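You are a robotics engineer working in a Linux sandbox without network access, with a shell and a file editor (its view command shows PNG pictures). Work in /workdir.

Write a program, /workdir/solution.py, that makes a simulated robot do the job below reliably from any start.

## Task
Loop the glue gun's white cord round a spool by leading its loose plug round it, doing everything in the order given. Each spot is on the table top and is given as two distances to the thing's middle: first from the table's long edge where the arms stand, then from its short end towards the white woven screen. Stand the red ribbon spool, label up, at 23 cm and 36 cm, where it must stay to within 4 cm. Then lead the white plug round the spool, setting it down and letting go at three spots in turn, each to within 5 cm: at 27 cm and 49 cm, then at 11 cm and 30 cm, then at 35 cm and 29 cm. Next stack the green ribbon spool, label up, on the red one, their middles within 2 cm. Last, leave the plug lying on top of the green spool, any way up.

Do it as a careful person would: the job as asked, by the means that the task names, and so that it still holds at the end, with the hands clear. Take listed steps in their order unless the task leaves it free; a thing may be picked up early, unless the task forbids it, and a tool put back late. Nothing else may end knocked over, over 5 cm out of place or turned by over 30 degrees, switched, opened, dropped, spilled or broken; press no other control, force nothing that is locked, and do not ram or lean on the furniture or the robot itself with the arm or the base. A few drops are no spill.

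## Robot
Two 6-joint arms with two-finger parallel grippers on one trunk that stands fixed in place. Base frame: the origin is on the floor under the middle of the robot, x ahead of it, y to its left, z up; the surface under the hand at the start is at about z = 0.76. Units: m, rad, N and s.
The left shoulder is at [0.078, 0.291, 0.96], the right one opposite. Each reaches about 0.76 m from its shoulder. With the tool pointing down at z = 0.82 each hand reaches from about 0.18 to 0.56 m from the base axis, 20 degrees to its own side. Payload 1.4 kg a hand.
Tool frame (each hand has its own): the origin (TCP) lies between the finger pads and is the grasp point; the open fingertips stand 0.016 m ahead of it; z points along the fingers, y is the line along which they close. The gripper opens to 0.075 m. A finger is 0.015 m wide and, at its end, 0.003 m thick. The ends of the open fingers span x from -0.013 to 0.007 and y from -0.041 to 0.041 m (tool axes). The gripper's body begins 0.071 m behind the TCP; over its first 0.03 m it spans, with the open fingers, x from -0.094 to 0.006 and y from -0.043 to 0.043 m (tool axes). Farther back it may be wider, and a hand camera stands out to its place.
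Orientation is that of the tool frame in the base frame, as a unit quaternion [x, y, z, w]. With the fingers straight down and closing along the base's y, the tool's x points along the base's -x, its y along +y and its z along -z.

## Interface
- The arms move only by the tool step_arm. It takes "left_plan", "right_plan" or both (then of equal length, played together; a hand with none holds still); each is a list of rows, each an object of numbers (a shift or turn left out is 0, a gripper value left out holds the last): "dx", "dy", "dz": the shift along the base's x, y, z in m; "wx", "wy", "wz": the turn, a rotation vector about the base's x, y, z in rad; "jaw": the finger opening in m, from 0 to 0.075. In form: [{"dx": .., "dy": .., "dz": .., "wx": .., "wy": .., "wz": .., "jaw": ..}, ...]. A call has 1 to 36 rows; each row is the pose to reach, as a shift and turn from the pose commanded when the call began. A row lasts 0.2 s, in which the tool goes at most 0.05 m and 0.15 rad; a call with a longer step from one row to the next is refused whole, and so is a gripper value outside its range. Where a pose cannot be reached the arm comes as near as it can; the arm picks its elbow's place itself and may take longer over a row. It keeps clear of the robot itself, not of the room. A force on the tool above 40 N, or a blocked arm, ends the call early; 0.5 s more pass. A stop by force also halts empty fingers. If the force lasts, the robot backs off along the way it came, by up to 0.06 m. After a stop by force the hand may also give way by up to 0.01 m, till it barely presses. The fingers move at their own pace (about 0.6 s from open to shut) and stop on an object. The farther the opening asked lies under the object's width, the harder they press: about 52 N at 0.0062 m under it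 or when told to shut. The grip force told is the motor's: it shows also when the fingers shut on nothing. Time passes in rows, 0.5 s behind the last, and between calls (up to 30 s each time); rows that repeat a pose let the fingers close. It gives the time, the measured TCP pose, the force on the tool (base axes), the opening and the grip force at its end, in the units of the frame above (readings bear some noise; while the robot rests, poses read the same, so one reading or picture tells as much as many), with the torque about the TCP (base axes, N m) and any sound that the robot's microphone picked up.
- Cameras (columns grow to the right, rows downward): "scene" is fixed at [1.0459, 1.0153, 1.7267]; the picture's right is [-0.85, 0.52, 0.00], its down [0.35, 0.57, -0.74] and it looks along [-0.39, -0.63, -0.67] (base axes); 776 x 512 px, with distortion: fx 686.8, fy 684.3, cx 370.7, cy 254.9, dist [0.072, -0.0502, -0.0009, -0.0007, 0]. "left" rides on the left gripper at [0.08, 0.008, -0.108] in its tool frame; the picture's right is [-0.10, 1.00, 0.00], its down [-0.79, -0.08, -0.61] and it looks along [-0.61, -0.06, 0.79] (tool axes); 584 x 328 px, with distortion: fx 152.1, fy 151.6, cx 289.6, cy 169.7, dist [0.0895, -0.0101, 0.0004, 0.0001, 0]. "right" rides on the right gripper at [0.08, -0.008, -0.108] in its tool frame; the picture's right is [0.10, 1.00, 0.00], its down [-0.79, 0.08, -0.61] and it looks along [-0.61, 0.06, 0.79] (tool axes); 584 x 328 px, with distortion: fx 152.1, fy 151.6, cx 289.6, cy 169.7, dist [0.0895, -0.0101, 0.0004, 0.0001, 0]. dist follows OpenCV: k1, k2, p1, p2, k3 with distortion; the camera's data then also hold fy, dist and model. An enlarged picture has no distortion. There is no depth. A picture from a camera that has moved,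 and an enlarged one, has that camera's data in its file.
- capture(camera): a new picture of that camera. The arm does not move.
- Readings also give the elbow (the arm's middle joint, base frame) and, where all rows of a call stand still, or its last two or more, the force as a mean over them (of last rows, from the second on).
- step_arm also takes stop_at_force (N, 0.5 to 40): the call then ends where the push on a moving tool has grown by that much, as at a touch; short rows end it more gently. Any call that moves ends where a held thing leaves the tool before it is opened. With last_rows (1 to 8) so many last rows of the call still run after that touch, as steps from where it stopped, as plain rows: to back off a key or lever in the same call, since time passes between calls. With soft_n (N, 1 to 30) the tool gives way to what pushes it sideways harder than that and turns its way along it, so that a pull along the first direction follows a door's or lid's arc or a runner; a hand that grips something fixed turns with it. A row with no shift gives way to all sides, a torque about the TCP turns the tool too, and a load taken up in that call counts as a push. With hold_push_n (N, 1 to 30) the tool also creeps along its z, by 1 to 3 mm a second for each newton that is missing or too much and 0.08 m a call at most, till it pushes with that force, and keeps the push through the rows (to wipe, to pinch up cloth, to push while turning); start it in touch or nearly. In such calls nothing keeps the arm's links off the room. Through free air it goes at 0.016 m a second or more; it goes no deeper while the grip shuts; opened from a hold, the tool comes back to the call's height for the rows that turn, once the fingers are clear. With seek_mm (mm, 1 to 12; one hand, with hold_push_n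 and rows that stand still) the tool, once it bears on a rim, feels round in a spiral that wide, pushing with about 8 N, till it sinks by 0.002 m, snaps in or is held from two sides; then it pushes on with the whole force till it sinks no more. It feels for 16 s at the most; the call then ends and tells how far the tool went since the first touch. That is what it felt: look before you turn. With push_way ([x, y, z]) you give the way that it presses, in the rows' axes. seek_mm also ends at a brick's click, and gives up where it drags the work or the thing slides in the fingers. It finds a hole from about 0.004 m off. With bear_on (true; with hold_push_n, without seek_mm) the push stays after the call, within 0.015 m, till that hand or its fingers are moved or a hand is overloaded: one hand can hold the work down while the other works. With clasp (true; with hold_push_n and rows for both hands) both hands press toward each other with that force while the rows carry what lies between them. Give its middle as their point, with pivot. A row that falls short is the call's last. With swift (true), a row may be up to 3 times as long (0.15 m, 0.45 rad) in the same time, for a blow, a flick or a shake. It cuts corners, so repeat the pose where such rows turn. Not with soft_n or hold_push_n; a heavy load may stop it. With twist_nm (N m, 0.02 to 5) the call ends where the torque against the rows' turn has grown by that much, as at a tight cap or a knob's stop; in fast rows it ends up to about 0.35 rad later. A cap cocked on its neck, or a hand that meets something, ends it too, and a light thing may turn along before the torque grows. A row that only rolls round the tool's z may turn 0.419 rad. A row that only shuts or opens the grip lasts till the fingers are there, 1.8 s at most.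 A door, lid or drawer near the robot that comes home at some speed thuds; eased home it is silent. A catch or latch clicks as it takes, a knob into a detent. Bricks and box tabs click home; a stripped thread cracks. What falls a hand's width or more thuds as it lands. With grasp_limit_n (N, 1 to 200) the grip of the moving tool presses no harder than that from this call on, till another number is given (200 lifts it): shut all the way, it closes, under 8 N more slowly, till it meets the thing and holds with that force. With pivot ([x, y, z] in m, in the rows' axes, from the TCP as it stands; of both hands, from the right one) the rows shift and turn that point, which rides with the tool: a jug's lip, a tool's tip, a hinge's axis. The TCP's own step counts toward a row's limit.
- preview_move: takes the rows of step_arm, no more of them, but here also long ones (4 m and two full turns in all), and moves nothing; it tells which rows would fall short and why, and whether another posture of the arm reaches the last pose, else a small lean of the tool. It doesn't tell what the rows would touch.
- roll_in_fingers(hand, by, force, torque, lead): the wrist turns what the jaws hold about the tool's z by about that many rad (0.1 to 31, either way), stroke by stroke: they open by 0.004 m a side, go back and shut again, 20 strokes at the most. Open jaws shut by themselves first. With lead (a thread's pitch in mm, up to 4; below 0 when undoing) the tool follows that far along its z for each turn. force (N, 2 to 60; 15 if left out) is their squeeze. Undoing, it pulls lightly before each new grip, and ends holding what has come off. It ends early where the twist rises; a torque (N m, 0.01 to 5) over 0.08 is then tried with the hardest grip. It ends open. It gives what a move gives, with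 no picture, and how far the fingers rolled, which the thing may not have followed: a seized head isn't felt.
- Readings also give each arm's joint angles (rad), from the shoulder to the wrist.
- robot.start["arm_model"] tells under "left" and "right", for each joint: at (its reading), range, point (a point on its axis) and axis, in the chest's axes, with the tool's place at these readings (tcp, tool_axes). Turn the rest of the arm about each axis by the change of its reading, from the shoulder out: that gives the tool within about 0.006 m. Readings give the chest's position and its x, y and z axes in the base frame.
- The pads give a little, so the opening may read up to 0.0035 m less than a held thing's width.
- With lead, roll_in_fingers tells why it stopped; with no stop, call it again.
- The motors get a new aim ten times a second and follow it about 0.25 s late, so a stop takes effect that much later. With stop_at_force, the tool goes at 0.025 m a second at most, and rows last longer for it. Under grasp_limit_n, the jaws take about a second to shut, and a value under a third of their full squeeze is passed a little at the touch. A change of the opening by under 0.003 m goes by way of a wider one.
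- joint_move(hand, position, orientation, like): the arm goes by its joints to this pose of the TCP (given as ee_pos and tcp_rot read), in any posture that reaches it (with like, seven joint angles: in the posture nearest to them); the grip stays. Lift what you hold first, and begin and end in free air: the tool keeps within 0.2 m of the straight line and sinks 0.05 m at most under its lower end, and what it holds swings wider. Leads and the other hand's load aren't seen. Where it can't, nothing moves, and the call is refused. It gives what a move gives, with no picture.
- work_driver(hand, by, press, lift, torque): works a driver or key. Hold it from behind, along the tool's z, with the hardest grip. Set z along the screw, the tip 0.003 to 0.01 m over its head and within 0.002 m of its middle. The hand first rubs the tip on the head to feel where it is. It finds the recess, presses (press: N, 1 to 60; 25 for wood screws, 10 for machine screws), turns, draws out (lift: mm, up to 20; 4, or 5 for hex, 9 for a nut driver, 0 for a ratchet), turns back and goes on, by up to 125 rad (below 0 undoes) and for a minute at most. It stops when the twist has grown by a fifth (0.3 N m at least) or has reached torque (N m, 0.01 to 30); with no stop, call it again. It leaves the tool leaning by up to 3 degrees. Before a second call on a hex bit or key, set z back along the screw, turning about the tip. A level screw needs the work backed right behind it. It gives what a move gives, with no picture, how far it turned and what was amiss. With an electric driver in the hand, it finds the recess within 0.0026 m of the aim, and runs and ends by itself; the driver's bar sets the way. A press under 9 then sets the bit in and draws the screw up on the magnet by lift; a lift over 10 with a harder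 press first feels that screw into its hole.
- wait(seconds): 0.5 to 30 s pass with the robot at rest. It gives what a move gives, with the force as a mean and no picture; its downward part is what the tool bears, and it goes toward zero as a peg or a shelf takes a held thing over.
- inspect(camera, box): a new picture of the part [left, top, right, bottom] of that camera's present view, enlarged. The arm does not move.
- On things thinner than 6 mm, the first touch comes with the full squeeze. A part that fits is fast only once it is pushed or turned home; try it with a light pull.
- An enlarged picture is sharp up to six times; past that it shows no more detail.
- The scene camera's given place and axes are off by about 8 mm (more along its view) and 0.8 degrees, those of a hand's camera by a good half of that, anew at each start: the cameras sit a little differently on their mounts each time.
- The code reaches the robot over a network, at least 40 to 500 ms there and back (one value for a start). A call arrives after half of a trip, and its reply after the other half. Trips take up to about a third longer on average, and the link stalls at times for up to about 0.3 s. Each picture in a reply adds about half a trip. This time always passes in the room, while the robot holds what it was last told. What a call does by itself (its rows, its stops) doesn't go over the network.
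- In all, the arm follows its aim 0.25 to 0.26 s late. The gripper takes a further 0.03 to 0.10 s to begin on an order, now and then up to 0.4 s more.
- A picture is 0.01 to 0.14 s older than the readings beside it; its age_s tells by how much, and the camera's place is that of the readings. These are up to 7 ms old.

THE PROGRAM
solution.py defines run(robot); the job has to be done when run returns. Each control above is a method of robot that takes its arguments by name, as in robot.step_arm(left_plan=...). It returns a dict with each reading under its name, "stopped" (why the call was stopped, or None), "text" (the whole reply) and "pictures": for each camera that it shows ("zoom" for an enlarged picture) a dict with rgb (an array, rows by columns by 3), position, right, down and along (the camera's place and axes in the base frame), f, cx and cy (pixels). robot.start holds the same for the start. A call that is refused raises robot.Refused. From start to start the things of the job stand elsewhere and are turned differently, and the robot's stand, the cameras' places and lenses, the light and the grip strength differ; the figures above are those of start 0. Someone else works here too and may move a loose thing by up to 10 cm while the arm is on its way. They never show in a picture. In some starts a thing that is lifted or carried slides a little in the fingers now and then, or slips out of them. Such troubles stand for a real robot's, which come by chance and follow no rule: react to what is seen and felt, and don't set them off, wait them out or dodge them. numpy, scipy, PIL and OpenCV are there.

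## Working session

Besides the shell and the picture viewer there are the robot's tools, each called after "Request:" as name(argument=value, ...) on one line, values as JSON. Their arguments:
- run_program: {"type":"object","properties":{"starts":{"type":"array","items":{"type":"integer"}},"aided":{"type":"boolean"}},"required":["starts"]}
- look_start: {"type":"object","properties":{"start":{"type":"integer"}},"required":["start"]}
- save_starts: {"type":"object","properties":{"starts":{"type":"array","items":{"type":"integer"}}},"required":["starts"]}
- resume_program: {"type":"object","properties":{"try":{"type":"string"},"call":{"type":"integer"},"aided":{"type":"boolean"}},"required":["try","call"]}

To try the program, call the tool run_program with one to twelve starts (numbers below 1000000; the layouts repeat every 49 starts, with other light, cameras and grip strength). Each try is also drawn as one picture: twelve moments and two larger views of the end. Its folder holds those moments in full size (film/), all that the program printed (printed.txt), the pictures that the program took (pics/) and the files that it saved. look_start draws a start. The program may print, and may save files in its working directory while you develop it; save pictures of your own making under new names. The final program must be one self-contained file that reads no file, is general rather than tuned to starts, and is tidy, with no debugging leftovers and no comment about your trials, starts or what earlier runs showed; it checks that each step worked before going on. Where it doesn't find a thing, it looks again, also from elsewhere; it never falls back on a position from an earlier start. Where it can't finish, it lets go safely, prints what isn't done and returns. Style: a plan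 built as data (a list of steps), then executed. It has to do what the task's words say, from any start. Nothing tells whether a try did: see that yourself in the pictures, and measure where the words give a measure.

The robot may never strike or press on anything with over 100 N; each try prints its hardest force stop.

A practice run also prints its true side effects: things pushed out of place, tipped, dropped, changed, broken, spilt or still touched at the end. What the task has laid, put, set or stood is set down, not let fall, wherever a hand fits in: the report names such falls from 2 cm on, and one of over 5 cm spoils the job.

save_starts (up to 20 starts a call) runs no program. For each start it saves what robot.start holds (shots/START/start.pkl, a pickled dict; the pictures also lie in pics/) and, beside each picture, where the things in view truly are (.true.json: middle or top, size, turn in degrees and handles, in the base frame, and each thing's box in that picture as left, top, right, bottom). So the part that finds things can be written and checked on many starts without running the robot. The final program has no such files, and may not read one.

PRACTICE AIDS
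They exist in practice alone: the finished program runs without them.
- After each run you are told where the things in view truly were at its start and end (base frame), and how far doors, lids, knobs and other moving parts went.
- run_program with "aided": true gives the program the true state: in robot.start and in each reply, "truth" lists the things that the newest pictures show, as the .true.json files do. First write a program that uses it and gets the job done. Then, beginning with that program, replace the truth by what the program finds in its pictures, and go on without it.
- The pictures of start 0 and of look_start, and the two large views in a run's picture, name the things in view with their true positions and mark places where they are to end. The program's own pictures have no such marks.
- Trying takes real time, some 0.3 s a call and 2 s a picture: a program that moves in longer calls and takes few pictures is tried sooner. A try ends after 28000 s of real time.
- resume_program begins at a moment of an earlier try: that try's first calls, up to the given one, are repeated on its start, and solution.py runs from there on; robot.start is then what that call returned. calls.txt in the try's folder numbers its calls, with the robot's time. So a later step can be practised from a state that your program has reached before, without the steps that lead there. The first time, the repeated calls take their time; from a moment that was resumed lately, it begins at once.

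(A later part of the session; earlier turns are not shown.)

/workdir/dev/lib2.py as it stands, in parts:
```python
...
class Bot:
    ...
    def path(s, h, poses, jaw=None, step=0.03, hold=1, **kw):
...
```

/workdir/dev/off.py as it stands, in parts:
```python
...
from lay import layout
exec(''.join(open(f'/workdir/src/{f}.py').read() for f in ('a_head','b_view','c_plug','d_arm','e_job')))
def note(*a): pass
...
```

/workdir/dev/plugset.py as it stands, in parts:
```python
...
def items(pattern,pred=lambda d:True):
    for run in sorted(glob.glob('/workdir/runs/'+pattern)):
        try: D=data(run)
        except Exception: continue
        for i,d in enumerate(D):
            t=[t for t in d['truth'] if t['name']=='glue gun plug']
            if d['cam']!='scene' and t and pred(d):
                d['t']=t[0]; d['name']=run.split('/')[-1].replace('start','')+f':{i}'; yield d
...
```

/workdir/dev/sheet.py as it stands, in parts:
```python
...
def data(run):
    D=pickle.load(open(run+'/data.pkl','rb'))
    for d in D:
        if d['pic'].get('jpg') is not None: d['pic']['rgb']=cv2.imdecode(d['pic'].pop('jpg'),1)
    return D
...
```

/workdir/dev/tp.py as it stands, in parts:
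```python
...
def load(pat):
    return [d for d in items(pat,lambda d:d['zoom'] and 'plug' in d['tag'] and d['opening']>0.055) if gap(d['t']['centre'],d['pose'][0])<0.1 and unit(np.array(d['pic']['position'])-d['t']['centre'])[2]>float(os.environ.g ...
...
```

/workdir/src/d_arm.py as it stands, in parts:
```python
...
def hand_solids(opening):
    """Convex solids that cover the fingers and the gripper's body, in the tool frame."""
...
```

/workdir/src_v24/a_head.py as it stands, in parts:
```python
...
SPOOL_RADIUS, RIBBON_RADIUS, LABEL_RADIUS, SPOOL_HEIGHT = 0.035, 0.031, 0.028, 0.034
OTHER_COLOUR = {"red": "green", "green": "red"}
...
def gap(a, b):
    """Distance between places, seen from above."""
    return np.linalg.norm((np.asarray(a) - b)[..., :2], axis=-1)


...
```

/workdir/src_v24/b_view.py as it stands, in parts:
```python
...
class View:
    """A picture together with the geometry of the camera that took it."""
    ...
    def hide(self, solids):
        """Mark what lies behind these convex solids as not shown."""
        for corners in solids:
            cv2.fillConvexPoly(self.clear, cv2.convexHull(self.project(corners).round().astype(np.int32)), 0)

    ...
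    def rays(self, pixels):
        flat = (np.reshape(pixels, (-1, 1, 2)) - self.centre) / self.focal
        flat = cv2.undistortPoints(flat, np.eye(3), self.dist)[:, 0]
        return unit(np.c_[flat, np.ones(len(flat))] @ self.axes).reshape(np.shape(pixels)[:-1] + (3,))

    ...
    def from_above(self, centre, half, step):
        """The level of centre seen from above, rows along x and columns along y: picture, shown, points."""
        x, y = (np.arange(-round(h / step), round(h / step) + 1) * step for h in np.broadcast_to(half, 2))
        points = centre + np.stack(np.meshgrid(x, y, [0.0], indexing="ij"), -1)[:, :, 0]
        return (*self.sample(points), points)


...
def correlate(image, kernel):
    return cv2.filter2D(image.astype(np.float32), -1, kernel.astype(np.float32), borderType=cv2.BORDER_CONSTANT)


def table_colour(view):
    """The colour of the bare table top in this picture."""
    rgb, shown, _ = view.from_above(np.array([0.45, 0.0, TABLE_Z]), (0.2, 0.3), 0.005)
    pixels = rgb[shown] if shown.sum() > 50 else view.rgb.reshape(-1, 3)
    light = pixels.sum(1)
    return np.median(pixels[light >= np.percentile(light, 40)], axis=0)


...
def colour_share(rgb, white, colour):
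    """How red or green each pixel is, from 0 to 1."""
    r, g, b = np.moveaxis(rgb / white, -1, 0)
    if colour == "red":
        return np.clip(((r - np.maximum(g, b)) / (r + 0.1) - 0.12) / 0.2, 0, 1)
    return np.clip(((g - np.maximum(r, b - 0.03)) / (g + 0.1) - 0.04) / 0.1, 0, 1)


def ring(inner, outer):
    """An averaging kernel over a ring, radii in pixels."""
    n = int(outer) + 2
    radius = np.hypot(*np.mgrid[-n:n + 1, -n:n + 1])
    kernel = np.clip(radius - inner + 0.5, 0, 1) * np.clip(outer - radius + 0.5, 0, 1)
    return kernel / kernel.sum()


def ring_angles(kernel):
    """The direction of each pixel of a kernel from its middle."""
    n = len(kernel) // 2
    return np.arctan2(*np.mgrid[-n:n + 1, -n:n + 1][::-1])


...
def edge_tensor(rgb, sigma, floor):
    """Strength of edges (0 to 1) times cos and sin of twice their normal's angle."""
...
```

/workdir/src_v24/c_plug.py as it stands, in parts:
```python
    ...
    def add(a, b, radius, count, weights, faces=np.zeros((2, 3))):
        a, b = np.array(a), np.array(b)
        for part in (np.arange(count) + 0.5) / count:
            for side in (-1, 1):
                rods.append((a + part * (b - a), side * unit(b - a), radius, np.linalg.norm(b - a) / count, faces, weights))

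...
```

```bash
cd /workdir && grep "STEP stand the green spool between" -A70 runs/025_start65/log.txt | cut -c1-170; grep "STEP stack" -A48 runs/025_start82/log.txt | cut -c1-150;  grep "STEP stack" -A30 runs/025_start95/log.txt | cut -c1-150
```

```text
STEP stand the green spool between the hands call 37
PLAN green left 2.2918
   spool green l [-14.  -23.6   2.4] err [-3.1  3.2 -1. ] i 16 call 40
   spool green l [-13.5 -24.5   2.7] err [-3.2  3.3 -0.7] i 17 call 41
PLAN green left 9.1673
   spool green l [-13.6 -25.    2.3] err [-3.3  2.8 -1.1] i 18 call 44
   spool green l [-13.2 -25.    2. ] err [-2.9  2.8 -1.4] i 19 call 47
   spool green l [-13.1 -25.    1.8] err [-2.8  2.8 -1.6] i 20 call 51
   spool green l [-13.  -25.1   1.7] err [-2.7  2.7 -1.7] i 21 call 54
  at [-0.0011 -0.0003  0.0116] [-0.0022  0.0007  0.0004]
PLAN green left 11.4592
   spool green l [-13.4 -24.8   2.5] err [-3.1  3.  -0.9] i 22 call 60
   spool green l [-13.8 -24.5   3. ] err [-3.5  3.3 -0.4] i 23 call 62
   spool green l [-13.7 -24.6   2.7] err [-3.4  3.2 -0.7] i 24 call 66
  at [ 0.0023 -0.0045  0.0041] [-0.0014  0.0002  0.0003]
  opening 0.054
PLAN green left 9.1673
   spool green l [-13.3 -25.4   2.4] err [-3.3  2.9 -1. ] i 25 call 75
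   spool green l [-13.3 -25.1   2.7] err [-3.3  3.2 -0.7] i 26 call 77
  at [ 0.0018 -0.0055  0.0038] [-0.0004  0.001   0.0001]
  opening 0.0592
PLAN green left 11.4592
   spool green l [-13.2 -25.3   2.7] err [-3.3  3.1 -0.7] i 27 call 86
   spool green l [-13.4 -25.1   2.9] err [-3.5  3.3 -0.5] i 28 call 90
  at [ 0.0036 -0.0044  0.0023] [ 0.0035 -0.0002 -0.0007]
  opening 0.0508
PLAN green left 11.4592
   spool green l [-13.1 -25.6   3.1] err [-3.5  3.3 -0.3] i 29 call 97
   spool green l [-13.  -25.7   2.8] err [-3.4  3.2 -0.6] i 30 call 99
  at [ 0.0004 -0.0012  0.0034] [-0.0032  0.0003  0.0007]
   STOP step_arm stopped in row 2 (left hand): the held thing left the tool; the commanded pose is now the measured one
  opening 0.0388
PLAN green left 11.4592
   spool green l [-12.8 -26.7   2.8] err [-3.5  2.9 -0.6] i 31 call 108
   spool green l [-12.6 -26.6   2.5] err [-3.3  3.  -0.9] i 32 call 111
   spool green l [-12.5 -26.4   2.8] err [-3.2  3.2 -0.6] i 33 call 114
   spool green l [-12.4 -26.2   3. ] err [-3.1  3.4 -0.4] i 34 call 117
   spool green l [-12.4 -26.2   3. ] err [-3.1  3.4 -0.4] i 35 call 120
  at [ 0.0032 -0.0045  0.0064] [-0.0002  0.0006  0.    ]
  opening 0.0
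PLAN green right 20.6265
   spool green r [ -8.7 -30.3   3.3] err [-0.5  0.5 -0.1] i 36 call 130
   spool green r [ -8.7 -30.3   3.3] err [-0.5  0.5 -0.1] i 37 call 131
UNFINISHED the green spool would not stand in its place
end plug [ 23.5 -11.4   2. ] -103.0 0 [  8.4 -13.1   1.7] [ -8.2 -30.8   1.7] call 134 t 197.8
STEP stack the green spool on the red one call 248
   spool red l [-0.6  0.7  3.7] err [ 0.4 -0.3  0.3] i 58 call 251
   spool red l [-1.1  0.9  3.7] err [-0.1 -0.1  0.3] i 59 call 253
   spool green l [-0.5 29.3  3.6] err [0.2 1.4 0.2] i 60 call 256
   spool green l [-0.6 29.1  3.4] err [0.1 1.2 0. ] i 61 call 260
   spool green l [-0.6 29.   3.6] err [0.1 1.1 0.2] i 62 call 262
  at [0.004  0.002  0.0001] [ 0.0028 -0.0012 -0.0003]
  opening 0.0687
   spool red l None err i 63 call 268
   spool red l None err i 63 call 268
   spool red l None err i 65 call 270
   spool red l None err i 65 call 270
  down 0.0008 0.0007 -0.0081
   spool green l [-0.5 29.1  3.6] err [0.1 1.4 0.2] i 66 call 280
   spool red l [-0.6  1.1  3.9] err [0.4 0.1 0.5] i 69 call 285
   spool red l [-0.7  0.6  3.6] err [ 0.3 -0.4  0.2] i 70 call 287
   spool red l [-1.   0.9  3.6] err [ 0.  -0.1  0.2] i 71 call 289
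   spool green l [-0.3 29.   3.6] err [0.3 1.3 0.2] i 72 call 292
   spool green l [-0.4 29.   3.4] err [0.2 1.3 0. ] i 73 call 295
  at [0.0043 0.0007 0.    ] [-0.0006  0.      0.0001]
  opening 0.0684
   spool red l None err i 74 call 301
   spool red l None err i 74 call 301
   spool red l None err i 76 call 303
   spool red l None err i 76 call 303
  down 0.0009 0.0014 -0.0085
   spool green l [-0.4 28.9  3.6] err [0.1 1.3 0.2] i 77 call 313
   spool red l [-0.6  0.9  3.6] err [ 0.4 -0.1  0.2] i 80 call 318
   spool red l [-0.7  0.6  3.6] err [ 0.3 -0.4  0.2] i 81 call 320
   spool red l [-1.   0.9  3.6] err [ 0.  -0.1  0.2] i 82 call 322
   spool green l [-0.1 28.9  3.4] err [0.4 1.3 0. ] i 83 call 325
   spool green l [-0.3 28.9  3.4] err [0.2 1.3 0. ] i 84 call 328
  at [0.0053 0.0007 0.0005] [ 0.0023  0.0005 -0.0003]
  opening 0.0684
   spool red l None err i 85 call 333
   spool red l None err i 85 call 333
   spool red l None err i 87 call 335
   spool red l None err i 87 call 335
  down 0.0104 0.0004 -0.0115
   spool green l [-0.1 28.5  3.4] err [0.2 1.3 0. ] i 88 call 343
   spool red l [-0.5  1.   3.6] err [0.5 0.  0.2] i 91 call 348
   spool red l [-0.7  0.6  3.6] err [ 0.3 -0.4  0.2] i 92 call 350
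   spool red l [-1.1  0.9  3.6] err [-0.1 -0.1  0.2] i 93 call 352
   spool green l [-0.1 28.5  3.6] err [0.2 1.3 0.2] i 94 call 355
   spool green l [-0.2 28.5  3.5] err [0.1 1.3 0.1] i 95 call 358
  at [0.0029 0.0004 0.0004] [-0.0003  0.0002  0.    ]
  opening 0.0684
   spool red l None err i 96 call 364
   spool red l None err i 96 call 364
STEP stack the green spool on the red one call 270
   spool red l [ 0.1 -1.8  2.9] err [ 0.2 -0.2 -0.5] i 55 call 273
   spool red l [ 0.5 -2.   2.9] err [ 0.6 -0.4 -0.5] i 56 call 275
   spool green l [ 0.8 27.1  2.8] err [ 0.5 -1.4 -0.6] i 57 call 278
   spool green l [ 1.  27.1  2.8] err [ 0.7 -1.4 -0.6] i 58 call 281
  at [-0.0008  0.0007  0.0026] [-0.0036 -0.0004  0.    ]
  opening 0.0689
   spool red l None err i 59 call 286
   spool red l None err i 59 call 286
   spool red l None err i 61 call 288
   spool red l None err i 61 call 288
  down 0.0003 0.0 -0.0096
   spool green l [ 0.9 26.7  2.8] err [ 0.5 -1.4 -0.6] i 62 call 301
   spool red l [ 0.1 -1.7  2.9] err [ 0.2 -0.1 -0.5] i 65 call 306
   spool red l [ 0.3 -1.7  2.9] err [ 0.4 -0.1 -0.5] i 66 call 308
   spool red l [ 0.6 -1.9  2.7] err [ 0.7 -0.3 -0.7] i 67 call 310
   spool green l [ 0.9 26.6  2.8] err [ 0.5 -1.5 -0.6] i 68 call 313
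   spool green l [ 1.1 26.7  3. ] err [ 0.7 -1.4 -0.4] i 69 call 317
  at [ 0.0002 -0.0003  0.0008] [-0.0004  0.0001  0.    ]
  opening 0.0686
   spool red l None err i 70 call 322
   spool red l None err i 70 call 322
   spool red l None err i 72 call 324
   spool red l None err i 72 call 324
  down 0.0002 0.0 -0.0086
   spool green l [ 1.1 26.5  2.8] err [ 0.5 -1.3 -0.6] i 73 call 337
   spool red l [ 0.1 -1.7  2.9] err [ 0.2 -0.1 -0.5] i 76 call 342
   spool red l [ 0.2 -1.7  2.9] err [ 0.3 -0.1 -0.5] i 77 call 344
   spool red l [ 0.5 -1.7  2.9] err [ 0.6 -0.1 -0.5] i 78 call 346
   spool green l [ 1.2 26.4  3. ] err [ 0.6 -1.4 -0.4] i 79 call 349
   spool green l [ 1.3 26.4  3. ] err [ 0.7 -1.4 -0.4] i 80 call 352
```

```bash
cd /workdir && cat dev/pk.py; python3 dev/pk.py 025_65:16,21,24,30 025_82:63,64,65 025_95:59,61
```

```text
"""pk.py 021_46:2,3 021_12:5,6 -> sheet of recorded pictures"""
import sys; sys.path.insert(0,'/workdir/dev')
from sheet import *
ims=[];L=[]
for a in sys.argv[1:]:
    r,k=a.split(':'); D=data('/workdir/runs/'+r.replace('_','_start'))
    for i in map(int,k.split(',')): ims.append(D[i]['pic']['rgb']); L.append(f'{r} {i}')
n=min(len(ims),3 if len(ims)<7 else 4); sheet(ims,w=1400//max(n,3),cols=n,labels=L,aspect=0.58)
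```

View /workdir/dev/a.png

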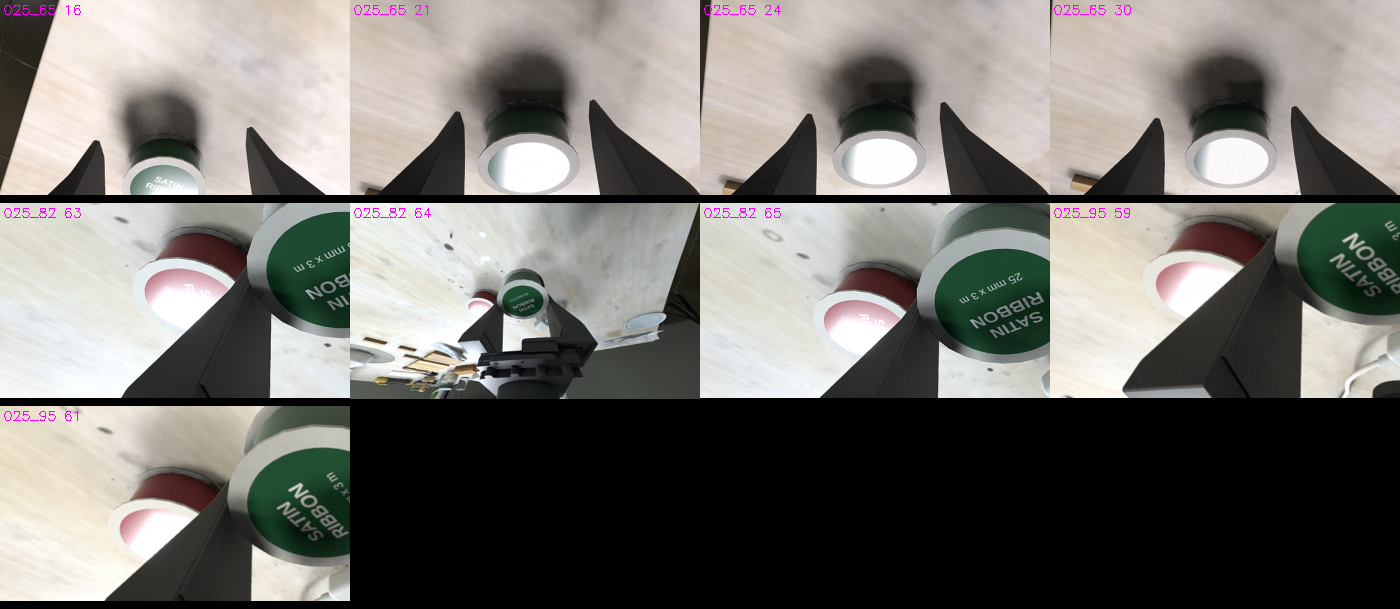

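```bash
cd /workdir && cat dev/sheet.py; ls runs | tr '\n' ' '; du -sh runs; python3 - <<'E'
import pickle,collections
D=pickle.load(open('/workdir/runs/025_start65/data.pkl','rb'))
print(collections.Counter(d['tag'] for d in D)); d=D[21]; print({k:v for k,v in d.items() if k!='pic'}); print({k:v for k,v in d['pic'].items() if k!='jpg'})
E
```

```text
import sys,pickle,cv2,numpy as np
def data(run):
    D=pickle.load(open(run+'/data.pkl','rb'))
    for d in D:
        if d['pic'].get('jpg') is not None: d['pic']['rgb']=cv2.imdecode(d['pic'].pop('jpg'),1)
    return D
def sheet(ims,out='/workdir/dev/a.png',w=300,cols=6,labels=None,aspect=0.6):
    o=[]
    for i,im in enumerate(ims):
        if im.ndim==2: im=np.dstack([im]*3)
        im=np.clip(im,0,255).astype(np.uint8)
        h=int(w*aspect); s=min(w/im.shape[1],h/im.shape[0])
        im=cv2.resize(np.ascontiguousarray(im[:,:,::-1]),(int(im.shape[1]*s),int(im.shape[0]*s)),interpolation=cv2.INTER_AREA)
        im=np.pad(im,((0,h-im.shape[0]),(0,w-im.shape[1]),(0,0)))
        cv2.putText(im,str(labels[i] if labels else i),(3,14),0,0.45,(255,0,255),1); o.append(im)
    while len(o)%cols: o.append(o[0]*0)
    cv2.imwrite(out,np.vstack([np.hstack(o[i:i+cols]) for i in range(0,len(o),cols)]))
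if __name__=='__main__':
    D=data(sys.argv[1])
    idx=[i for i,d in enumerate(D) if len(sys.argv)<3 or eval(sys.argv[2])]
    w=int(sys.argv[3]) if len(sys.argv)>3 else 300
    sheet([D[i]['pic']['rgb'] for i in idx],w=w,cols=1800//w,labels=[f"{i} c{D[i]['n']} {D[i]['cam']} {D[i]['tag']}" for i in idx])
004_start9 005_start0 005_start25 005_start8 006_start0 007_start0 008_start1 009_start0 010_start0 011_start0 012_start0 013_start0 014_start0 014_start11 015_start0 016_start0 016_start10 016_start11 017_start0 017_start17 017_start45 017_start48 018_start11 018_start13 018_start44 018_start45 018_start48 018_start6 019_start0 020_start0 020_start10 021_start0 021_start10 021_start12 021_start13 021_start18 021_start22 021_start37 021_start39 021_start4 021_start43 021_start46 021_start48 022_start4 023_start37 023_start4 024_start18 024_start22 024_start37 024_start39 024_start4 024_start43 025_start51 025_start63 025_start65 025_start66 025_start72 025_start74 025_start76 025_start79 025_start82 025_start84 025_start90 025_start95 2.7G	runs
Counter({'see_spool/look': 24, 'measure_edge/look': 4, 'measure_table/measure_edge': 4, 'find_things/search_spool': 2, 'search_spool/see_spool': 2, 'locate_plug/look': 2, 'end': 1})
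{'n': 54, 'cam': 'left', 'zoom': True, 'tag': 'see_spool/look', 't': 79.8, 'truth': [{'name': 'ribbon spool', 'centre': [0.564, 0.009, 0.777], 'size': [0.07, 0.07, 0.034], 'yaw': -67.0, 'tilt': 0, 'foot_top_z': [0.76, 0.794]}, {'name': 'craft table far end', 'top': [0.6, 0.28, 0.76], 'size': [0.66, 0.4], 'yaw': 0.0}, {'name': 'glue gun plug', 'centre': [0.715, 0.026, 0.78], 'size': [0.03, 0.034, 0.041], 'yaw': 167.0, 'tilt': 0, 'foot_top_z': [0.76, 0.801]}, {'name': 'ribbon spool', 'centre': [0.377, -0.138, 0.777], 'size': [0.07, 0.07, 0.034], 'yaw': 8.0, 'tilt': 0, 'foot_top_z': [0.76, 0.794]}], 'pose': (array([ 0.3485, -0.1095,  0.8047]), array([[-5.68468073e-01,  8.17382821e-01,  9.34311151e-02],
       [ 8.06731710e-01,  5.76094573e-01, -1.31525630e-01],
       [-1.61331949e-01,  6.05721974e-04, -9.86900013e-01]])), 'opening': 0.0752}
{'position': array([ 0.2995, -0.0264,  0.8978]), 'right': array([0.8698, 0.4931, 0.0163]), 'down': array([ 0.3269, -0.6009,  0.7293]), 'along': array([ 0.3695, -0.6291, -0.684 ]), 'f': 414.1, 'cx': 293.5, 'cy': 223.2, 'age_s': 0.022, 'rgb': None}
```

```bash
cd /workdir && cat > dev/spset.py <<'E'
import sys,glob,re,pickle; sys.path.insert(0,'/workdir/dev')
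import numpy as np, cv2
exec(''.join(open(f'/workdir/src/{f}.py').read() for f in ('a_head','b_view','d_arm')))
out=[]
for r in sorted(glob.glob('/workdir/runs/0[2-9]*')):
    try: D=pickle.load(open(r+'/data.pkl','rb')); L=open(r+'/log.txt').read()
    except Exception: continue
    done=set()
    for m in re.finditer(r'spool (red|green) (\w) (None|\[[^\]]*\]) err (\[[^\]]*\])? ?i (\d+)',L):
        i=int(m[5]); d=D[i]
        if i in done or not d['zoom']: continue
        done.add(i); p=dict(d['pic']); p['rgb']=cv2.imdecode(p['jpg'],1); v=View(p); p['rgb']=None
        T=[np.array(t['centre'])+[0,0,0.017] for t in d['truth'] if t['name']=='ribbon spool' and t['tilt']<10]
        if not T: continue
        ray=v.rays(v.size/2.0); hit=lambda t:v.position+ray*(t[2]-v.position[2])/ray[2]
        t=min(T,key=lambda t:gap(hit(t),t)-(0.2*t[2] if m[1]=='green' else -0.2*t[2]))
        if gap(hit(t),t)>0.07: continue
        out.append(dict(name=r.split('/')[-1].replace('start','')+':%d'%i,colour=m[1],pic=p,true=t,guess=hit(t),pose=d['pose'],opening=d['opening'],old=None if m[4] is None else np.array(m[4][1:-1].split(),float)))
pickle.dump(out,open('/workdir/dev/spset.pkl','wb')); print(len(out))
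E
python3 dev/spset.py; ls -la dev/spset.pkl; python3 - <<'E'
import pickle,numpy as np
S=pickle.load(open('/workdir/dev/spset.pkl','rb'))
print([s['name'] for s in S if s['old'] is None])
print([(s['name'],s['old'].tolist()) for s in S if s['old'] is not None and np.hypot(*s['old'][:2])>2.2])
E
```

```text
695
-rw-r--r-- 1 agent agent 173159226 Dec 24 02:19 dev/spset.pkl
['024_22:57', '024_22:59', '025_82:63', '025_82:65', '025_82:74', '025_82:76', '025_82:85', '025_82:87', '025_82:96', '025_82:98', '025_82:107', '025_82:109', '025_82:118', '025_82:120', '025_82:129', '025_82:131', '025_95:59', '025_95:61', '025_95:70', '025_95:72', '025_95:81', '025_95:83', '025_95:92', '025_95:94', '025_95:103', '025_95:105', '025_95:114', '025_95:116', '025_95:125', '025_95:127']
[('023_37:16', [-0.9, -3.6, -1.0]), ('023_37:17', [-1.3, -2.2, 1.2]), ('023_37:18', [-1.3, -2.8, 1.2]), ('023_37:19', [-1.4, -2.8, 1.2]), ('023_37:20', [-1.4, -2.7, 1.2]), ('023_37:21', [-1.4, -2.7, 1.2]), ('023_37:22', [-1.4, -2.8, 1.2]), ('024_37:24', [0.0, 2.6, 0.0]), ('024_37:64', [0.0, 2.4, 0.0]), ('024_37:65', [-0.2, 2.4, 0.0]), ('024_39:97', [0.7, 2.2, -0.7]), ('024_43:139', [6.2, -2.6, -6.4]), ('025_65:17', [-3.2, 3.3, -0.7]), ('025_65:18', [-3.3, 2.8, -1.1]), ('025_65:19', [-2.9, 2.8, -1.4]), ('025_65:20', [-2.8, 2.8, -1.6]), ('025_65:21', [-2.7, 2.7, -1.7]), ('025_65:22', [-3.1, 3.0, -0.9]), ('025_65:23', [-3.5, 3.3, -0.4]), ('025_65:24', [-3.4, 3.2, -0.7]), ('025_65:25', [-3.3, 2.9, -1.0]), ('025_65:26', [-3.3, 3.2, -0.7]), ('025_65:27', [-3.3, 3.1, -0.7]), ('025_65:28', [-3.5, 3.3, -0.5]), ('025_65:29', [-3.5, 3.3, -0.3]), ('025_65:30', [-3.4, 3.2, -0.6]), ('025_65:31', [-3.5, 2.9, -0.6]), ('025_65:32', [-3.3, 3.0, -0.9]), ('025_65:33', [-3.2, 3.2, -0.6]), ('025_65:34', [-3.1, 3.4, -0.4]), ('025_65:35',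 [-3.1, 3.4, -0.4]), ('025_76:67', [1.9, -1.5, 0.3]), ('025_76:68', [1.9, -1.5, 0.3]), ('025_84:22', [1.3, -1.8, -0.5])]
```

```bash
cd /workdir && cat > dev/sb.py <<'E'
import sys,pickle,time; sys.path.insert(0,'/workdir/dev')
exec(''.join(open(f'/workdir/src/{f}.py').read() for f in ('a_head','b_view','d_arm')))
S=pickle.load(open('/workdir/dev/spset.pkl','rb'))
def view_of(s):
    p=dict(s['pic']); p['rgb']=cv2.imdecode(p['jpg'],1); v=View(p); pos,rot=s['pose']; v.hide(pos+hand_solids(s['opening'])@rot.T); return v
def parts(view, colour, guess):
    step, white = 0.0007, table_colour(view)
    rgb, shown, points = view.from_above(guess, 0.075, step)
    cos2, sin2 = (part * shown for part in edge_tensor(rgb, 1.2, 0.02))
    share = (colour_share(rgb, white, colour) - 2 * colour_share(rgb, white, OTHER_COLOUR[colour])) * shown
    out=[];tops=[]
    for scale in np.arange(0.76, 1.28, 0.024):
        label, rim = LABEL_RADIUS * scale / step, SPOOL_RADIUS * scale / step
        f=[correlate(share, ring(label - 5, label - 2)), correlate(abs(share), ring(label + 2, rim - 2))]
        for radius in (label, rim):
            kernel = ring(radius - 0.7, radius + 0.7); angle = 2 * ring_angles(kernel)
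            f.append(correlate(cos2, kernel * np.cos(angle)) + correlate(sin2, kernel * np.sin(angle)))
        drop = 0.028 / (0.028 + (view.position - guess)[2] / scale)
        shift=(view.position-guess)[:2]*drop/step; n=int(rim+abs(shift).max())
        x,y=np.mgrid[-n:n+1,-n:n+1]
        band=(np.hypot(x-shift[0],y-shift[1])<RIBBON_RADIUS*scale*(1-drop)/step-2)&(np.hypot(x,y)>rim+2)
        f.append(correlate(share,band/max(band.sum(),0.15*np.pi*rim**2)))
        f.append(correlate(shown,ring(label-1,label+1)))
        out.append(np.array(f)[:,::1,::1]); tops.append(view.position+(points-view.position)/scale)
    return np.array(out),np.array(tops)
if __name__=='__main__':
    R=[]
    for k,s in enumerate(S):
        hard=s['old'] is None or np.hypot(*s['old'][:2])>2.2
        if not hard and k%3: continue
        F,T=parts(view_of(s),s['colour'],s['guess']); near=gap(T,s['true'])<0.026
        rec=[]
        for w in ([.5,-.5,.7,.3,0,0],[.3,-.5,.6,.4,.4,0],[0,-.5,.5,.5,.5,0],[0,0,.5,.5,0,0]):
            sc=np.einsum('sfij,f->sij',F,np.float32(w))
            for m in (near,~near):
                a,i,j=np.unravel_index(np.where(m,sc,-9).argmax(),sc.shape); rec.append((m is near,F[a,:,i,j],T[a,i,j]-s['true']))
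        R.append((s['name'],rec))
    pickle.dump(R,open('/workdir/dev/spres.pkl','wb'))
E
time python3 dev/sb.py; cat > dev/sb2.py <<'E'
import pickle,numpy as np,sys
np.set_printoptions(precision=2,suppress=True,linewidth=200)
R=pickle.load(open('/workdir/dev/spres.pkl','rb'))
for w in ([.5,-.5,.7,.3,0,0],[.3,-.5,.6,.4,.4,0],[.4,-.5,.6,.4,.3,0],[.3,-.5,.5,.5,.3,0],[.2,-.5,.5,.5,.4,0]):
    t=np.array([max(f@w for n,f,e in rec if n) for _,rec in R]); o=np.array([max(f@w for n,f,e in rec if not n) for _,rec in R])
    print(w,'true pct',np.percentile(t,[0,2,5,10,20,50]),'false',np.percentile(o,[50,90,95,98,100]),'lost',[R[i][0] for i in np.where(o>t)[0]][:40])
for name,rec in R:
    if name in('025_65:21','025_65:16','025_65:24','025_82:63','025_95:59','024_22:57','023_37:17','023_37:16'):
        print(name,rec[2][1],rec[2][2]*100,'|',rec[1][1],rec[1][2]*100)
E
python3 dev/sb2.py
```

```text
bash:  8438 Killed                     python3 dev/sb.py

real	3m51.770s
user	1m37.669s
sys	0m48.558s
Traceback (most recent call last):
  File "/workdir/dev/sb2.py", line 3, in <module>
    R=pickle.load(open('/workdir/dev/spres.pkl','rb'))
                  ~~~~^^^^^^^^^^^^^^^^^^^^^^^^^^^^^^^
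FileNotFoundError: [Errno 2] No such file or directory: '/workdir/dev/spres.pkl'
```

```bash
cd /workdir && sed -i 's/rec.append((m is near,F\[a,:,i,j\],/rec.append((m is near,F[a,:,i,j].copy(),/' dev/sb.py && time python3 dev/sb.py; python3 dev/sb2.py
```

```text
[0.5, -0.5, 0.7, 0.3, 0, 0] true pct [-0.    0.46  0.47  0.52  0.66  1.39] false [0.69 0.89 0.97 1.22 1.37] lost ['023_37:16', '023_37:17', '023_37:18', '023_37:19', '023_37:20', '023_37:21', '023_37:22', '024_43:139', '025_65:17', '025_65:18', '025_65:19', '025_65:20', '025_65:21', '025_65:22', '025_65:23', '025_65:24', '025_65:25', '025_65:26', '025_65:27', '025_65:28', '025_65:29', '025_65:30', '025_65:31', '025_65:32', '025_65:33', '025_65:34', '025_65:35']
[0.3, -0.5, 0.6, 0.4, 0.4, 0] true pct [0.09 0.5  0.57 0.61 0.74 1.22] false [0.6  0.88 0.98 1.08 1.14] lost ['023_37:16', '023_37:17', '023_37:18', '023_37:19', '023_37:20', '023_37:21', '023_37:22', '024_43:139', '025_65:17', '025_65:19', '025_65:25', '025_65:27', '025_65:29', '025_65:31']
[0.4, -0.5, 0.6, 0.4, 0.3, 0] true pct [0.04 0.49 0.55 0.59 0.7  1.31] false [0.64 0.89 1.01 1.12 1.24] lost ['023_37:16', '023_37:17', '023_37:18', '023_37:19', '023_37:20', '023_37:21', '023_37:22', '024_43:139', '025_65:17', '025_65:18', '025_65:19', '025_65:20', '025_65:22', '025_65:23', '025_65:25', '025_65:27', '025_65:29', '025_65:31', '025_65:33', '025_65:34', '025_65:35']
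[0.3, -0.5, 0.5, 0.5, 0.3, 0] true pct [0.09 0.47 0.54 0.57 0.66 1.2 ] false [0.57 0.8  0.89 0.99 1.12] lost ['023_37:16', '023_37:17', '023_37:18', '023_37:19', '023_37:20', '023_37:21', '023_37:22', '024_43:139', '025_65:17', '025_65:18', '025_65:19', '025_65:25', '025_65:27', '025_65:29', '025_65:31', '025_65:33']
[0.2, -0.5, 0.5, 0.5, 0.4, 0] true pct [0.16 0.49 0.55 0.58 0.71 1.1 ] false [0.53 0.78 0.88 0.97 1.04] lost ['023_37:16', '023_37:17', '023_37:18', '023_37:19', '023_37:20', '023_37:21', '023_37:22', '024_43:139', '025_65:17', '025_65:25', '025_65:29', '025_65:31']
023_37:16 [0.38 0.01 0.43 0.21 0.01 0.59] [-2.14 -1.48  2.82] | [0.49 0.   0.46 0.48 0.02 0.49] [-1.63 -2.8   0.98]
023_37:17 [0.62 0.   0.58 0.27 0.3  0.79] [-1.88 -1.78  2.35] | [0.66 0.   0.7  0.45 0.32 0.75] [-1.82 -2.27  1.84]
024_22:57 [0.33 0.   0.35 0.31 0.45 0.36] [ 0.14 -1.45 -1.14] | [0.35 0.   0.36 0.24 0.41 0.38] [ 0.37 -3.07 -2.47]
025_65:21 [0.01 0.   0.61 0.47 0.09 0.71] [-0.57 -0.81  0.7 ] | [0.28 0.11 0.56 0.42 0.   1.  ] [-2.74  2.87 -1.42]
025_65:24 [0.   0.   0.57 0.45 0.21 0.71] [-0.72 -1.05  0.75] | [0.28 0.13 0.6  0.42 0.   1.  ] [-3.34  2.99 -0.87]
025_82:63 [0.12 0.   0.43 0.38 0.73 0.54] [ 0.83 -0.41  0.34] | [ 0.14 -0.    0.38  0.31  0.76  0.6 ] [ 1.47 -2.4  -1.54]
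025_95:59 [ 0.08 -0.    0.33  0.32  0.74  0.58] [-1.12  0.01 -0.36] | [ 0.37  0.02  0.24  0.16 -0.    0.65] [-1.63  2.32 -1.55]
real	2m58.310s
user	2m56.531s
sys	0m1.772s
```

```bash
cd /workdir && python3 - <<'E'
s=open('dev/sb.py').read()
s=s.replace("    out=[];tops=[]","    out=[];tops=[]; dark=np.clip((0.45-(rgb/white).mean(2))/0.2,0,1)*shown")
s=s.replace("        out.append(np.array(f)","        f+=[correlate(dark,ring(label+2,rim-2)),correlate(np.maximum(share,dark*(share>=0)),band/max(band.sum(),0.15*np.pi*rim**2))]\n        out.append(np.array(f)")
s=s.replace("([.5,-.5,.7,.3,0,0],[.3,-.5,.6,.4,.4,0],[0,-.5,.5,.5,.5,0],[0,0,.5,.5,0,0])","([.5,-.5,.7,.3,0,0,0,0],[.3,-.5,.6,.4,.3,-.3,-.4,0],[.3,-.5,.6,.4,0,0,-.4,.3],[0,0,.5,.5,0,0,0,0])").replace("near=gap(T,s['true'])<0.026","near=gap(T,s['true']+(s['old']/100 if s['old'] is not None and '_65:' not in s['name'] and '_43:139' not in s['name'] else 0))<0.02")
s=s.replace("k%3","k%4")
open('dev/sb.py','w').write(s)
E
time python3 dev/sb.py; cat > dev/sb2.py <<'E'
import pickle,numpy as np,sys
np.set_printoptions(precision=2,suppress=True,linewidth=200)
R=pickle.load(open('/workdir/dev/spres.pkl','rb'))
for w in ([.5,-.5,.7,.3,0,0,0,0],[.5,-.5,.7,.3,0,0,-.5,0],[.3,-.5,.6,.4,.3,0,-.5,0],[.3,-.5,.6,.4,0,0,-.5,.2],[.3,-.5,.6,.4,.3,-.2,-.5,0],[.3,-.5,.6,.4,.2,0,-.5,.1]):
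    t=np.array([max(f@w for n,f,e in rec if n) for _,rec in R]); o=np.array([max(f@w for n,f,e in rec if not n) for _,rec in R])
    print(w,'true pct',np.percentile(t,[0,2,5,10,20,50]),'margin',np.percentile(t-o,[0,2,5,10,50]),'lost',[R[i][0] for i in np.where(o>t)[0]][:40])
print('dark flange true',np.percentile([rec[2][1][6] for _,rec in R],[50,80,90,95,100]))
for name,rec in R:
    if name in('025_65:21','025_65:17','025_65:24','025_82:63','025_95:59','024_22:57','023_37:17','023_37:16'):
        print(name,rec[2][1],rec[2][2]*100,'|',rec[1][1],rec[1][2]*100)
E
python3 dev/sb2.py
```

```text
[0.5, -0.5, 0.7, 0.3, 0, 0, 0, 0] true pct [-0.03  0.46  0.47  0.51  0.57  1.26] margin [-0.76 -0.51 -0.27 -0.11  0.47] lost ['024_37:23', '024_37:24', '024_37:27', '024_37:59', '024_37:63', '024_37:64', '024_37:65', '024_37:67', '024_37:78', '024_37:90', '024_37:97', '024_43:139', '025_65:17', '025_65:18', '025_65:19', '025_65:20', '025_65:21', '025_65:22', '025_65:23', '025_65:24', '025_65:25', '025_65:26', '025_65:27', '025_65:28', '025_65:29', '025_65:30', '025_65:31', '025_65:32', '025_65:33', '025_65:34', '025_65:35', '025_82:63', '025_82:65', '025_82:74', '025_82:76', '025_82:87', '025_82:96', '025_82:98', '025_82:107', '025_82:109']
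[0.5, -0.5, 0.7, 0.3, 0, 0, -0.5, 0] true pct [-0.03  0.35  0.4   0.46  0.55  1.25] margin [-0.69 -0.55 -0.27 -0.04  0.57] lost ['024_37:23', '024_37:24', '024_37:27', '024_37:59', '024_37:63', '024_37:64', '024_37:65', '024_37:67', '024_37:78', '024_37:90', '024_37:97', '024_43:139', '025_65:17', '025_65:19', '025_65:23', '025_65:25', '025_65:27', '025_65:29', '025_65:31', '025_65:33', '025_65:34', '025_65:35', '025_84:25', '025_84:29', '025_84:56', '025_84:60', '025_84:64']
[0.3, -0.5, 0.6, 0.4, 0.3, 0, -0.5, 0] true pct [0.08 0.47 0.53 0.57 0.65 1.18] margin [-0.56 -0.46 -0.27  0.01  0.52] lost ['024_37:23', '024_37:24', '024_37:27', '024_37:59', '024_37:63', '024_37:64', '024_37:65', '024_37:67', '024_37:78', '024_37:90', '024_37:97', '024_43:139', '025_65:17', '025_65:31', '025_84:25', '025_84:29', '025_84:56', '025_84:60', '025_84:64']
[0.3, -0.5, 0.6, 0.4, 0, 0, -0.5, 0.2] true pct [0.09 0.46 0.49 0.54 0.59 1.13] margin [-0.55 -0.45 -0.27  0.01  0.51] lost ['024_37:23', '024_37:24', '024_37:27', '024_37:59', '024_37:63', '024_37:64', '024_37:65', '024_37:67', '024_37:78', '024_37:90', '024_37:97', '024_43:139', '025_65:17', '025_65:29', '025_65:31', '025_84:25', '025_84:29', '025_84:56', '025_84:60', '025_84:64']
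[0.3, -0.5, 0.6, 0.4, 0.3, -0.2, -0.5, 0] true pct [0.   0.36 0.41 0.44 0.54 0.98] margin [-0.56 -0.46 -0.27  0.02  0.52] lost ['024_37:23', '024_37:24', '024_37:27', '024_37:59', '024_37:63', '024_37:64', '024_37:65', '024_37:67', '024_37:78', '024_37:90', '024_37:97', '024_43:139', '025_84:25', '025_84:29', '025_84:56', '025_84:60', '025_84:64']
[0.3, -0.5, 0.6, 0.4, 0.2, 0, -0.5, 0.1] true pct [0.09 0.48 0.54 0.57 0.65 1.18] margin [-0.56 -0.46 -0.27  0.01  0.52] lost ['024_37:23', '024_37:24', '024_37:27', '024_37:59', '024_37:63', '024_37:64', '024_37:65', '024_37:67', '024_37:78', '024_37:90', '024_37:97', '024_43:139', '025_65:17', '025_65:31', '025_84:25', '025_84:29', '025_84:56', '025_84:60', '025_84:64']
dark flange true [0.   0.02 0.04 0.11 0.27]
023_37:16 [0.49 0.   0.46 0.48 0.02 0.49 0.   0.04] [-1.63 -2.8   0.98] | [0.42 0.   0.42 0.27 0.01 0.58 0.   0.02] [-1.97 -1.88  2.35]
023_37:17 [0.66 0.   0.69 0.44 0.33 0.71 0.   0.43] [-1.76 -2.27  1.84] | [0.71 0.25 0.4  0.36 0.02 0.7  0.16 0.02] [-1.19 -4.37  0.  ]
024_22:57 [0.33 0.   0.36 0.32 0.43 0.36 0.   0.44] [ 0.14 -1.53 -1.14] | [0.34 0.   0.36 0.3  0.42 0.37 0.   0.44] [ 0.21 -2.01 -1.56]
025_65:17 [ 0.02  0.    0.44  0.36  0.2   0.53 -0.    0.22] [-0.35 -1.28  0.39] | [0.27 0.1  0.62 0.44 0.   1.   0.18 0.  ] [-3.22  3.11 -0.84]
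025_65:21 [0.01 0.   0.61 0.47 0.09 0.71 0.   0.14] [-0.57 -0.81  0.7 ] | [0.28 0.11 0.56 0.42 0.   1.   0.23 0.  ] [-2.74  2.87 -1.42]
025_65:24 [0.   0.   0.57 0.45 0.21 0.71 0.   0.26] [-0.72 -1.05  0.75] | [0.28 0.13 0.6  0.42 0.   1.   0.25 0.  ] [-3.34  2.99 -0.87]
025_82:63 [ 0.12 -0.    0.44  0.37  0.73  0.53  0.    0.74] [ 0.7  -0.04  0.67] | [ 0.45  0.03  0.38  0.2  -0.    0.73  0.19  0.04] [ 1.34 -1.6  -4.59]
025_95:59 [0.07 0.   0.32 0.33 0.73 0.56 0.03 0.82] [-1.1   0.43  0.  ] | [ 0.39  0.01  0.26  0.13 -0.    0.69  0.2   0.05] [-1.62  1.45 -2.45]
real	2m59.113s
user	2m58.578s
sys	0m0.672s
```

```bash
cd /workdir && grep "STEP lead the plug to the first" -A62 runs/025_start66/log.txt | grep -v "heights" | cut -c1-170
```

```text
STEP lead the plug to the first spot call 118
   FIND 0.49 [25.4 -9.7  1.5] -14/-5/-7 el47 | [24.5 -9.5  2. ] -20.0 3 i 32 call 121
   FIND 0.40 [25.  -9.7  0.9] -18/-1/-9 el45 | [24.5 -9.5  2. ] -20.0 3 i 33 call 124
   PLUG 0.46 [25.1 -9.6  1.3] -16/-3/-8 el44 | [24.5 -9.5  2. ] -20.0 3 i 33 call 124
  plan left 5.6618 [-63.  11. -34.  -0.]
  plan right 5.2185 [-57.   6.  34.   9.]
   TRACK 0.29 [25.  -9.2  1. ] -19/-1/-4 el15 | [24.5 -9.5  2. ] -20.0 3 i 34 call 127
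  down -0.0084 0.0007 -0.0106
   TRACK 0.17 [25.9 -8.7  1.5] -19/2/-5 el-1 | [24.5 -9.5  2. ] -20.0 3 i 35 call 139
   TEXT right hand oached as far as the arm can: row 2 (row 2: the arm is stretched; short by 0.007 m and 0.0 rad)
   STOP step_arm stopped in row 1 (right hand): the force on the tool passed its limit at 40 N (the readings are from after the stop); the commanded pose is now the measu
  opening 0.0547 [0.0052 0.0016 0.0296] level -0.0034
   WAY 0 r [ 20.7 -11.8  10.2] off [ 4.7  3.2 -4.6] 6 0.0547
   WAY 1 r [  8.3 -14.   10.6] off [-0.9 -0.1 -5. ] 6 0.0547
   WAY 2 r [ -1.9 -14.5  11.9] off [-1.8 -0.6 -6.3] 7 0.0547
   WAY 3 r [  3.7 -13.1  11.6] off [-1.4 -0.9 -6.9] 8 0.0547
  down -0.0027 0.0001 -0.0768
   HELD [  3.6 -13.5   8. ] 0.055
s1.h plug [26.1 -9.6  2. ] -16.0 5 [-0.9 -0.6  1.7] [ 0.2 28.4  1.7] call 155 t 228.4
   TEXT right hand  row 16 (row 16: the arm can't take that pose from this posture; short by 0.006 m and 0.14 rad)
   FIND 0.01 [ 1.2 -9.9  3.9] -169/17/-4 el67 | [26.1 -9.6  2. ] -16.0 5 i 37 call 160
   FIND -0.04 [ 5.3 -2.8  2.9] 154/-28/-1 el47 | [26.1 -9.6  2. ] -16.0 5 i 38 call 162
   FIND -0.03 [ 3.  -7.8  2.3] 169/-20/-92 el49 | [26.1 -9.6  2. ] -16.0 5 i 39 call 165
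   FIND -0.13 [-0.  -3.1  1.9] 78/12/56 el70 | [26.1 -9.6  2. ] -16.0 5 i 40 call 170
   FIND -0.02 [-7.6 -3.9  2.9] -22/15/22 el39 | [26.1 -9.6  2. ] -16.0 5 i 41 call 175
   FIND 0.05 [-2.1 -4.   2.4] -22/-20/28 el63 | [26.1 -9.6  2. ] -16.0 5 i 42 call 180
   FIND -0.08 [-2.   0.3  1.9] -39/39/13 el72 | [26.1 -9.6  2. ] -16.0 5 i 43 call 183
   FIND 0.41 [25.7 -9.5  1. ] -9/-5/-1 el41 | [26.1 -9.6  2. ] -16.0 5 i 44 call 188
   FIND 0.33 [26.7 -9.8  1. ] -15/-3/-9 el41 | [26.1 -9.6  2. ] -16.0 5 i 45 call 191
   PLUG 0.40 [ 24.3 -10.5   3. ] -12/-5/-5 el41 | [26.1 -9.6  2. ] -16.0 5 i 45 call 191
  miss [-0.2082 -0.0254 -0.    ]
  plan left 3.6714 [-63.  17. -29.  -0.]
  plan right 2.661 [-57.  -0.  29.  -0.]
   TRACK 0.07 [26.  -9.4  1.3] -13/2/-5 el19 | [26.1 -9.6  2. ] -16.0 5 i 46 call 194
  miss [-0.2082 -0.0254 -0.    ]
   FIND 0.57 [26.6 -9.8  1.6] -12/-5/-8 el46 | [26.1 -9.6  2. ] -16.0 5 i 47 call 197
   FIND 0.28 [26.8 -9.8  0.9] -15/-3/-14 el43 | [26.1 -9.6  2. ] -16.0 5 i 48 call 200
   PLUG 0.44 [26.6 -9.7  1.3] -13/-4/-10 el43 | [26.1 -9.6  2. ] -16.0 5 i 48 call 200
  plan left 8.556 [-69.  11. -46.  -0.]
  plan right 6.9941 [-63.  -0.  46.  -0.]
   TRACK 0.07 [28.5 -9.2  0.5] -15/4/-6 el10 | [26.1 -9.6  2. ] -16.0 5 i 49 call 203
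  down -0.0222 0.0001 -0.0104
   TRACK 0.29 [27.9 -8.7  1.2] -12/1/-6 el-5 | [26.1 -9.6  2. ] -16.0 5 i 50 call 218
   TEXT right hand oached as far as the arm can: row 2 (row 2: the arm is stretched; short by 0.007 m and 0.0 rad)
   TEXT right hand ched as far as the arm can: row 1 (row 1: the arm is stretched; short by 0.005 m and 0.017 rad)
   TEXT right hand ched as far as the arm can: row 1 (row 1: the arm is stretched; short by 0.005 m and 0.017 rad)
   TEXT right hand ched as far as the arm can: row 2 (row 2: the arm is stretched; short by 0.008 m and 0.017 rad)
  opening 0.0225 [0.0169 0.0021 0.0911] level -0.0172
   WAY 0 r [ 20.7 -12.    3.1] off [6.3 3.5 1.5] 2 0.0224
   WAY 1 r [ -0.7 -14.2   3.2] off [1.  0.8 1.4] 4 0.0223
   WAY 2 r [  1.7 -12.8   4.9] off [ 0.5 -0.5 -0.3] 1 0.0223
  down -0.0004 0.0 -0.0086
   HELD [  1.7 -12.8   2.8] 0.022
s1.h plug [  0.6 -13.2   2.2] -53.0 80 [-0.9 -0.6  1.7] [ 0.2 28.4  1.7] call 233 t 387.9
   FIND 0.60 [  1.2 -13.2  -0.2] 12/-0/-98 el76 | [  1.  -13.6   1.6] 97.0 90 i 52 call 239
   FIND 0.53 [  0.4 -13.3   0.7] 13/-7/-83 el70 | [  1.  -13.6   1.6] 97.0 90 i 53 call 242
   PLUG 0.59 [  0.7 -13.4   1.6] 13/-3/-91 el68 | [  1.  -13.6   1.6] 97.0 90 i 53 call 242
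  miss [ 0.0276  0.0032 -0.    ]
s1 plug [  1.  -13.6   1.6] 97.0 90 [-0.9 -0.6  1.7] [ 0.2 28.4  1.7] call 243 t 412.3
```

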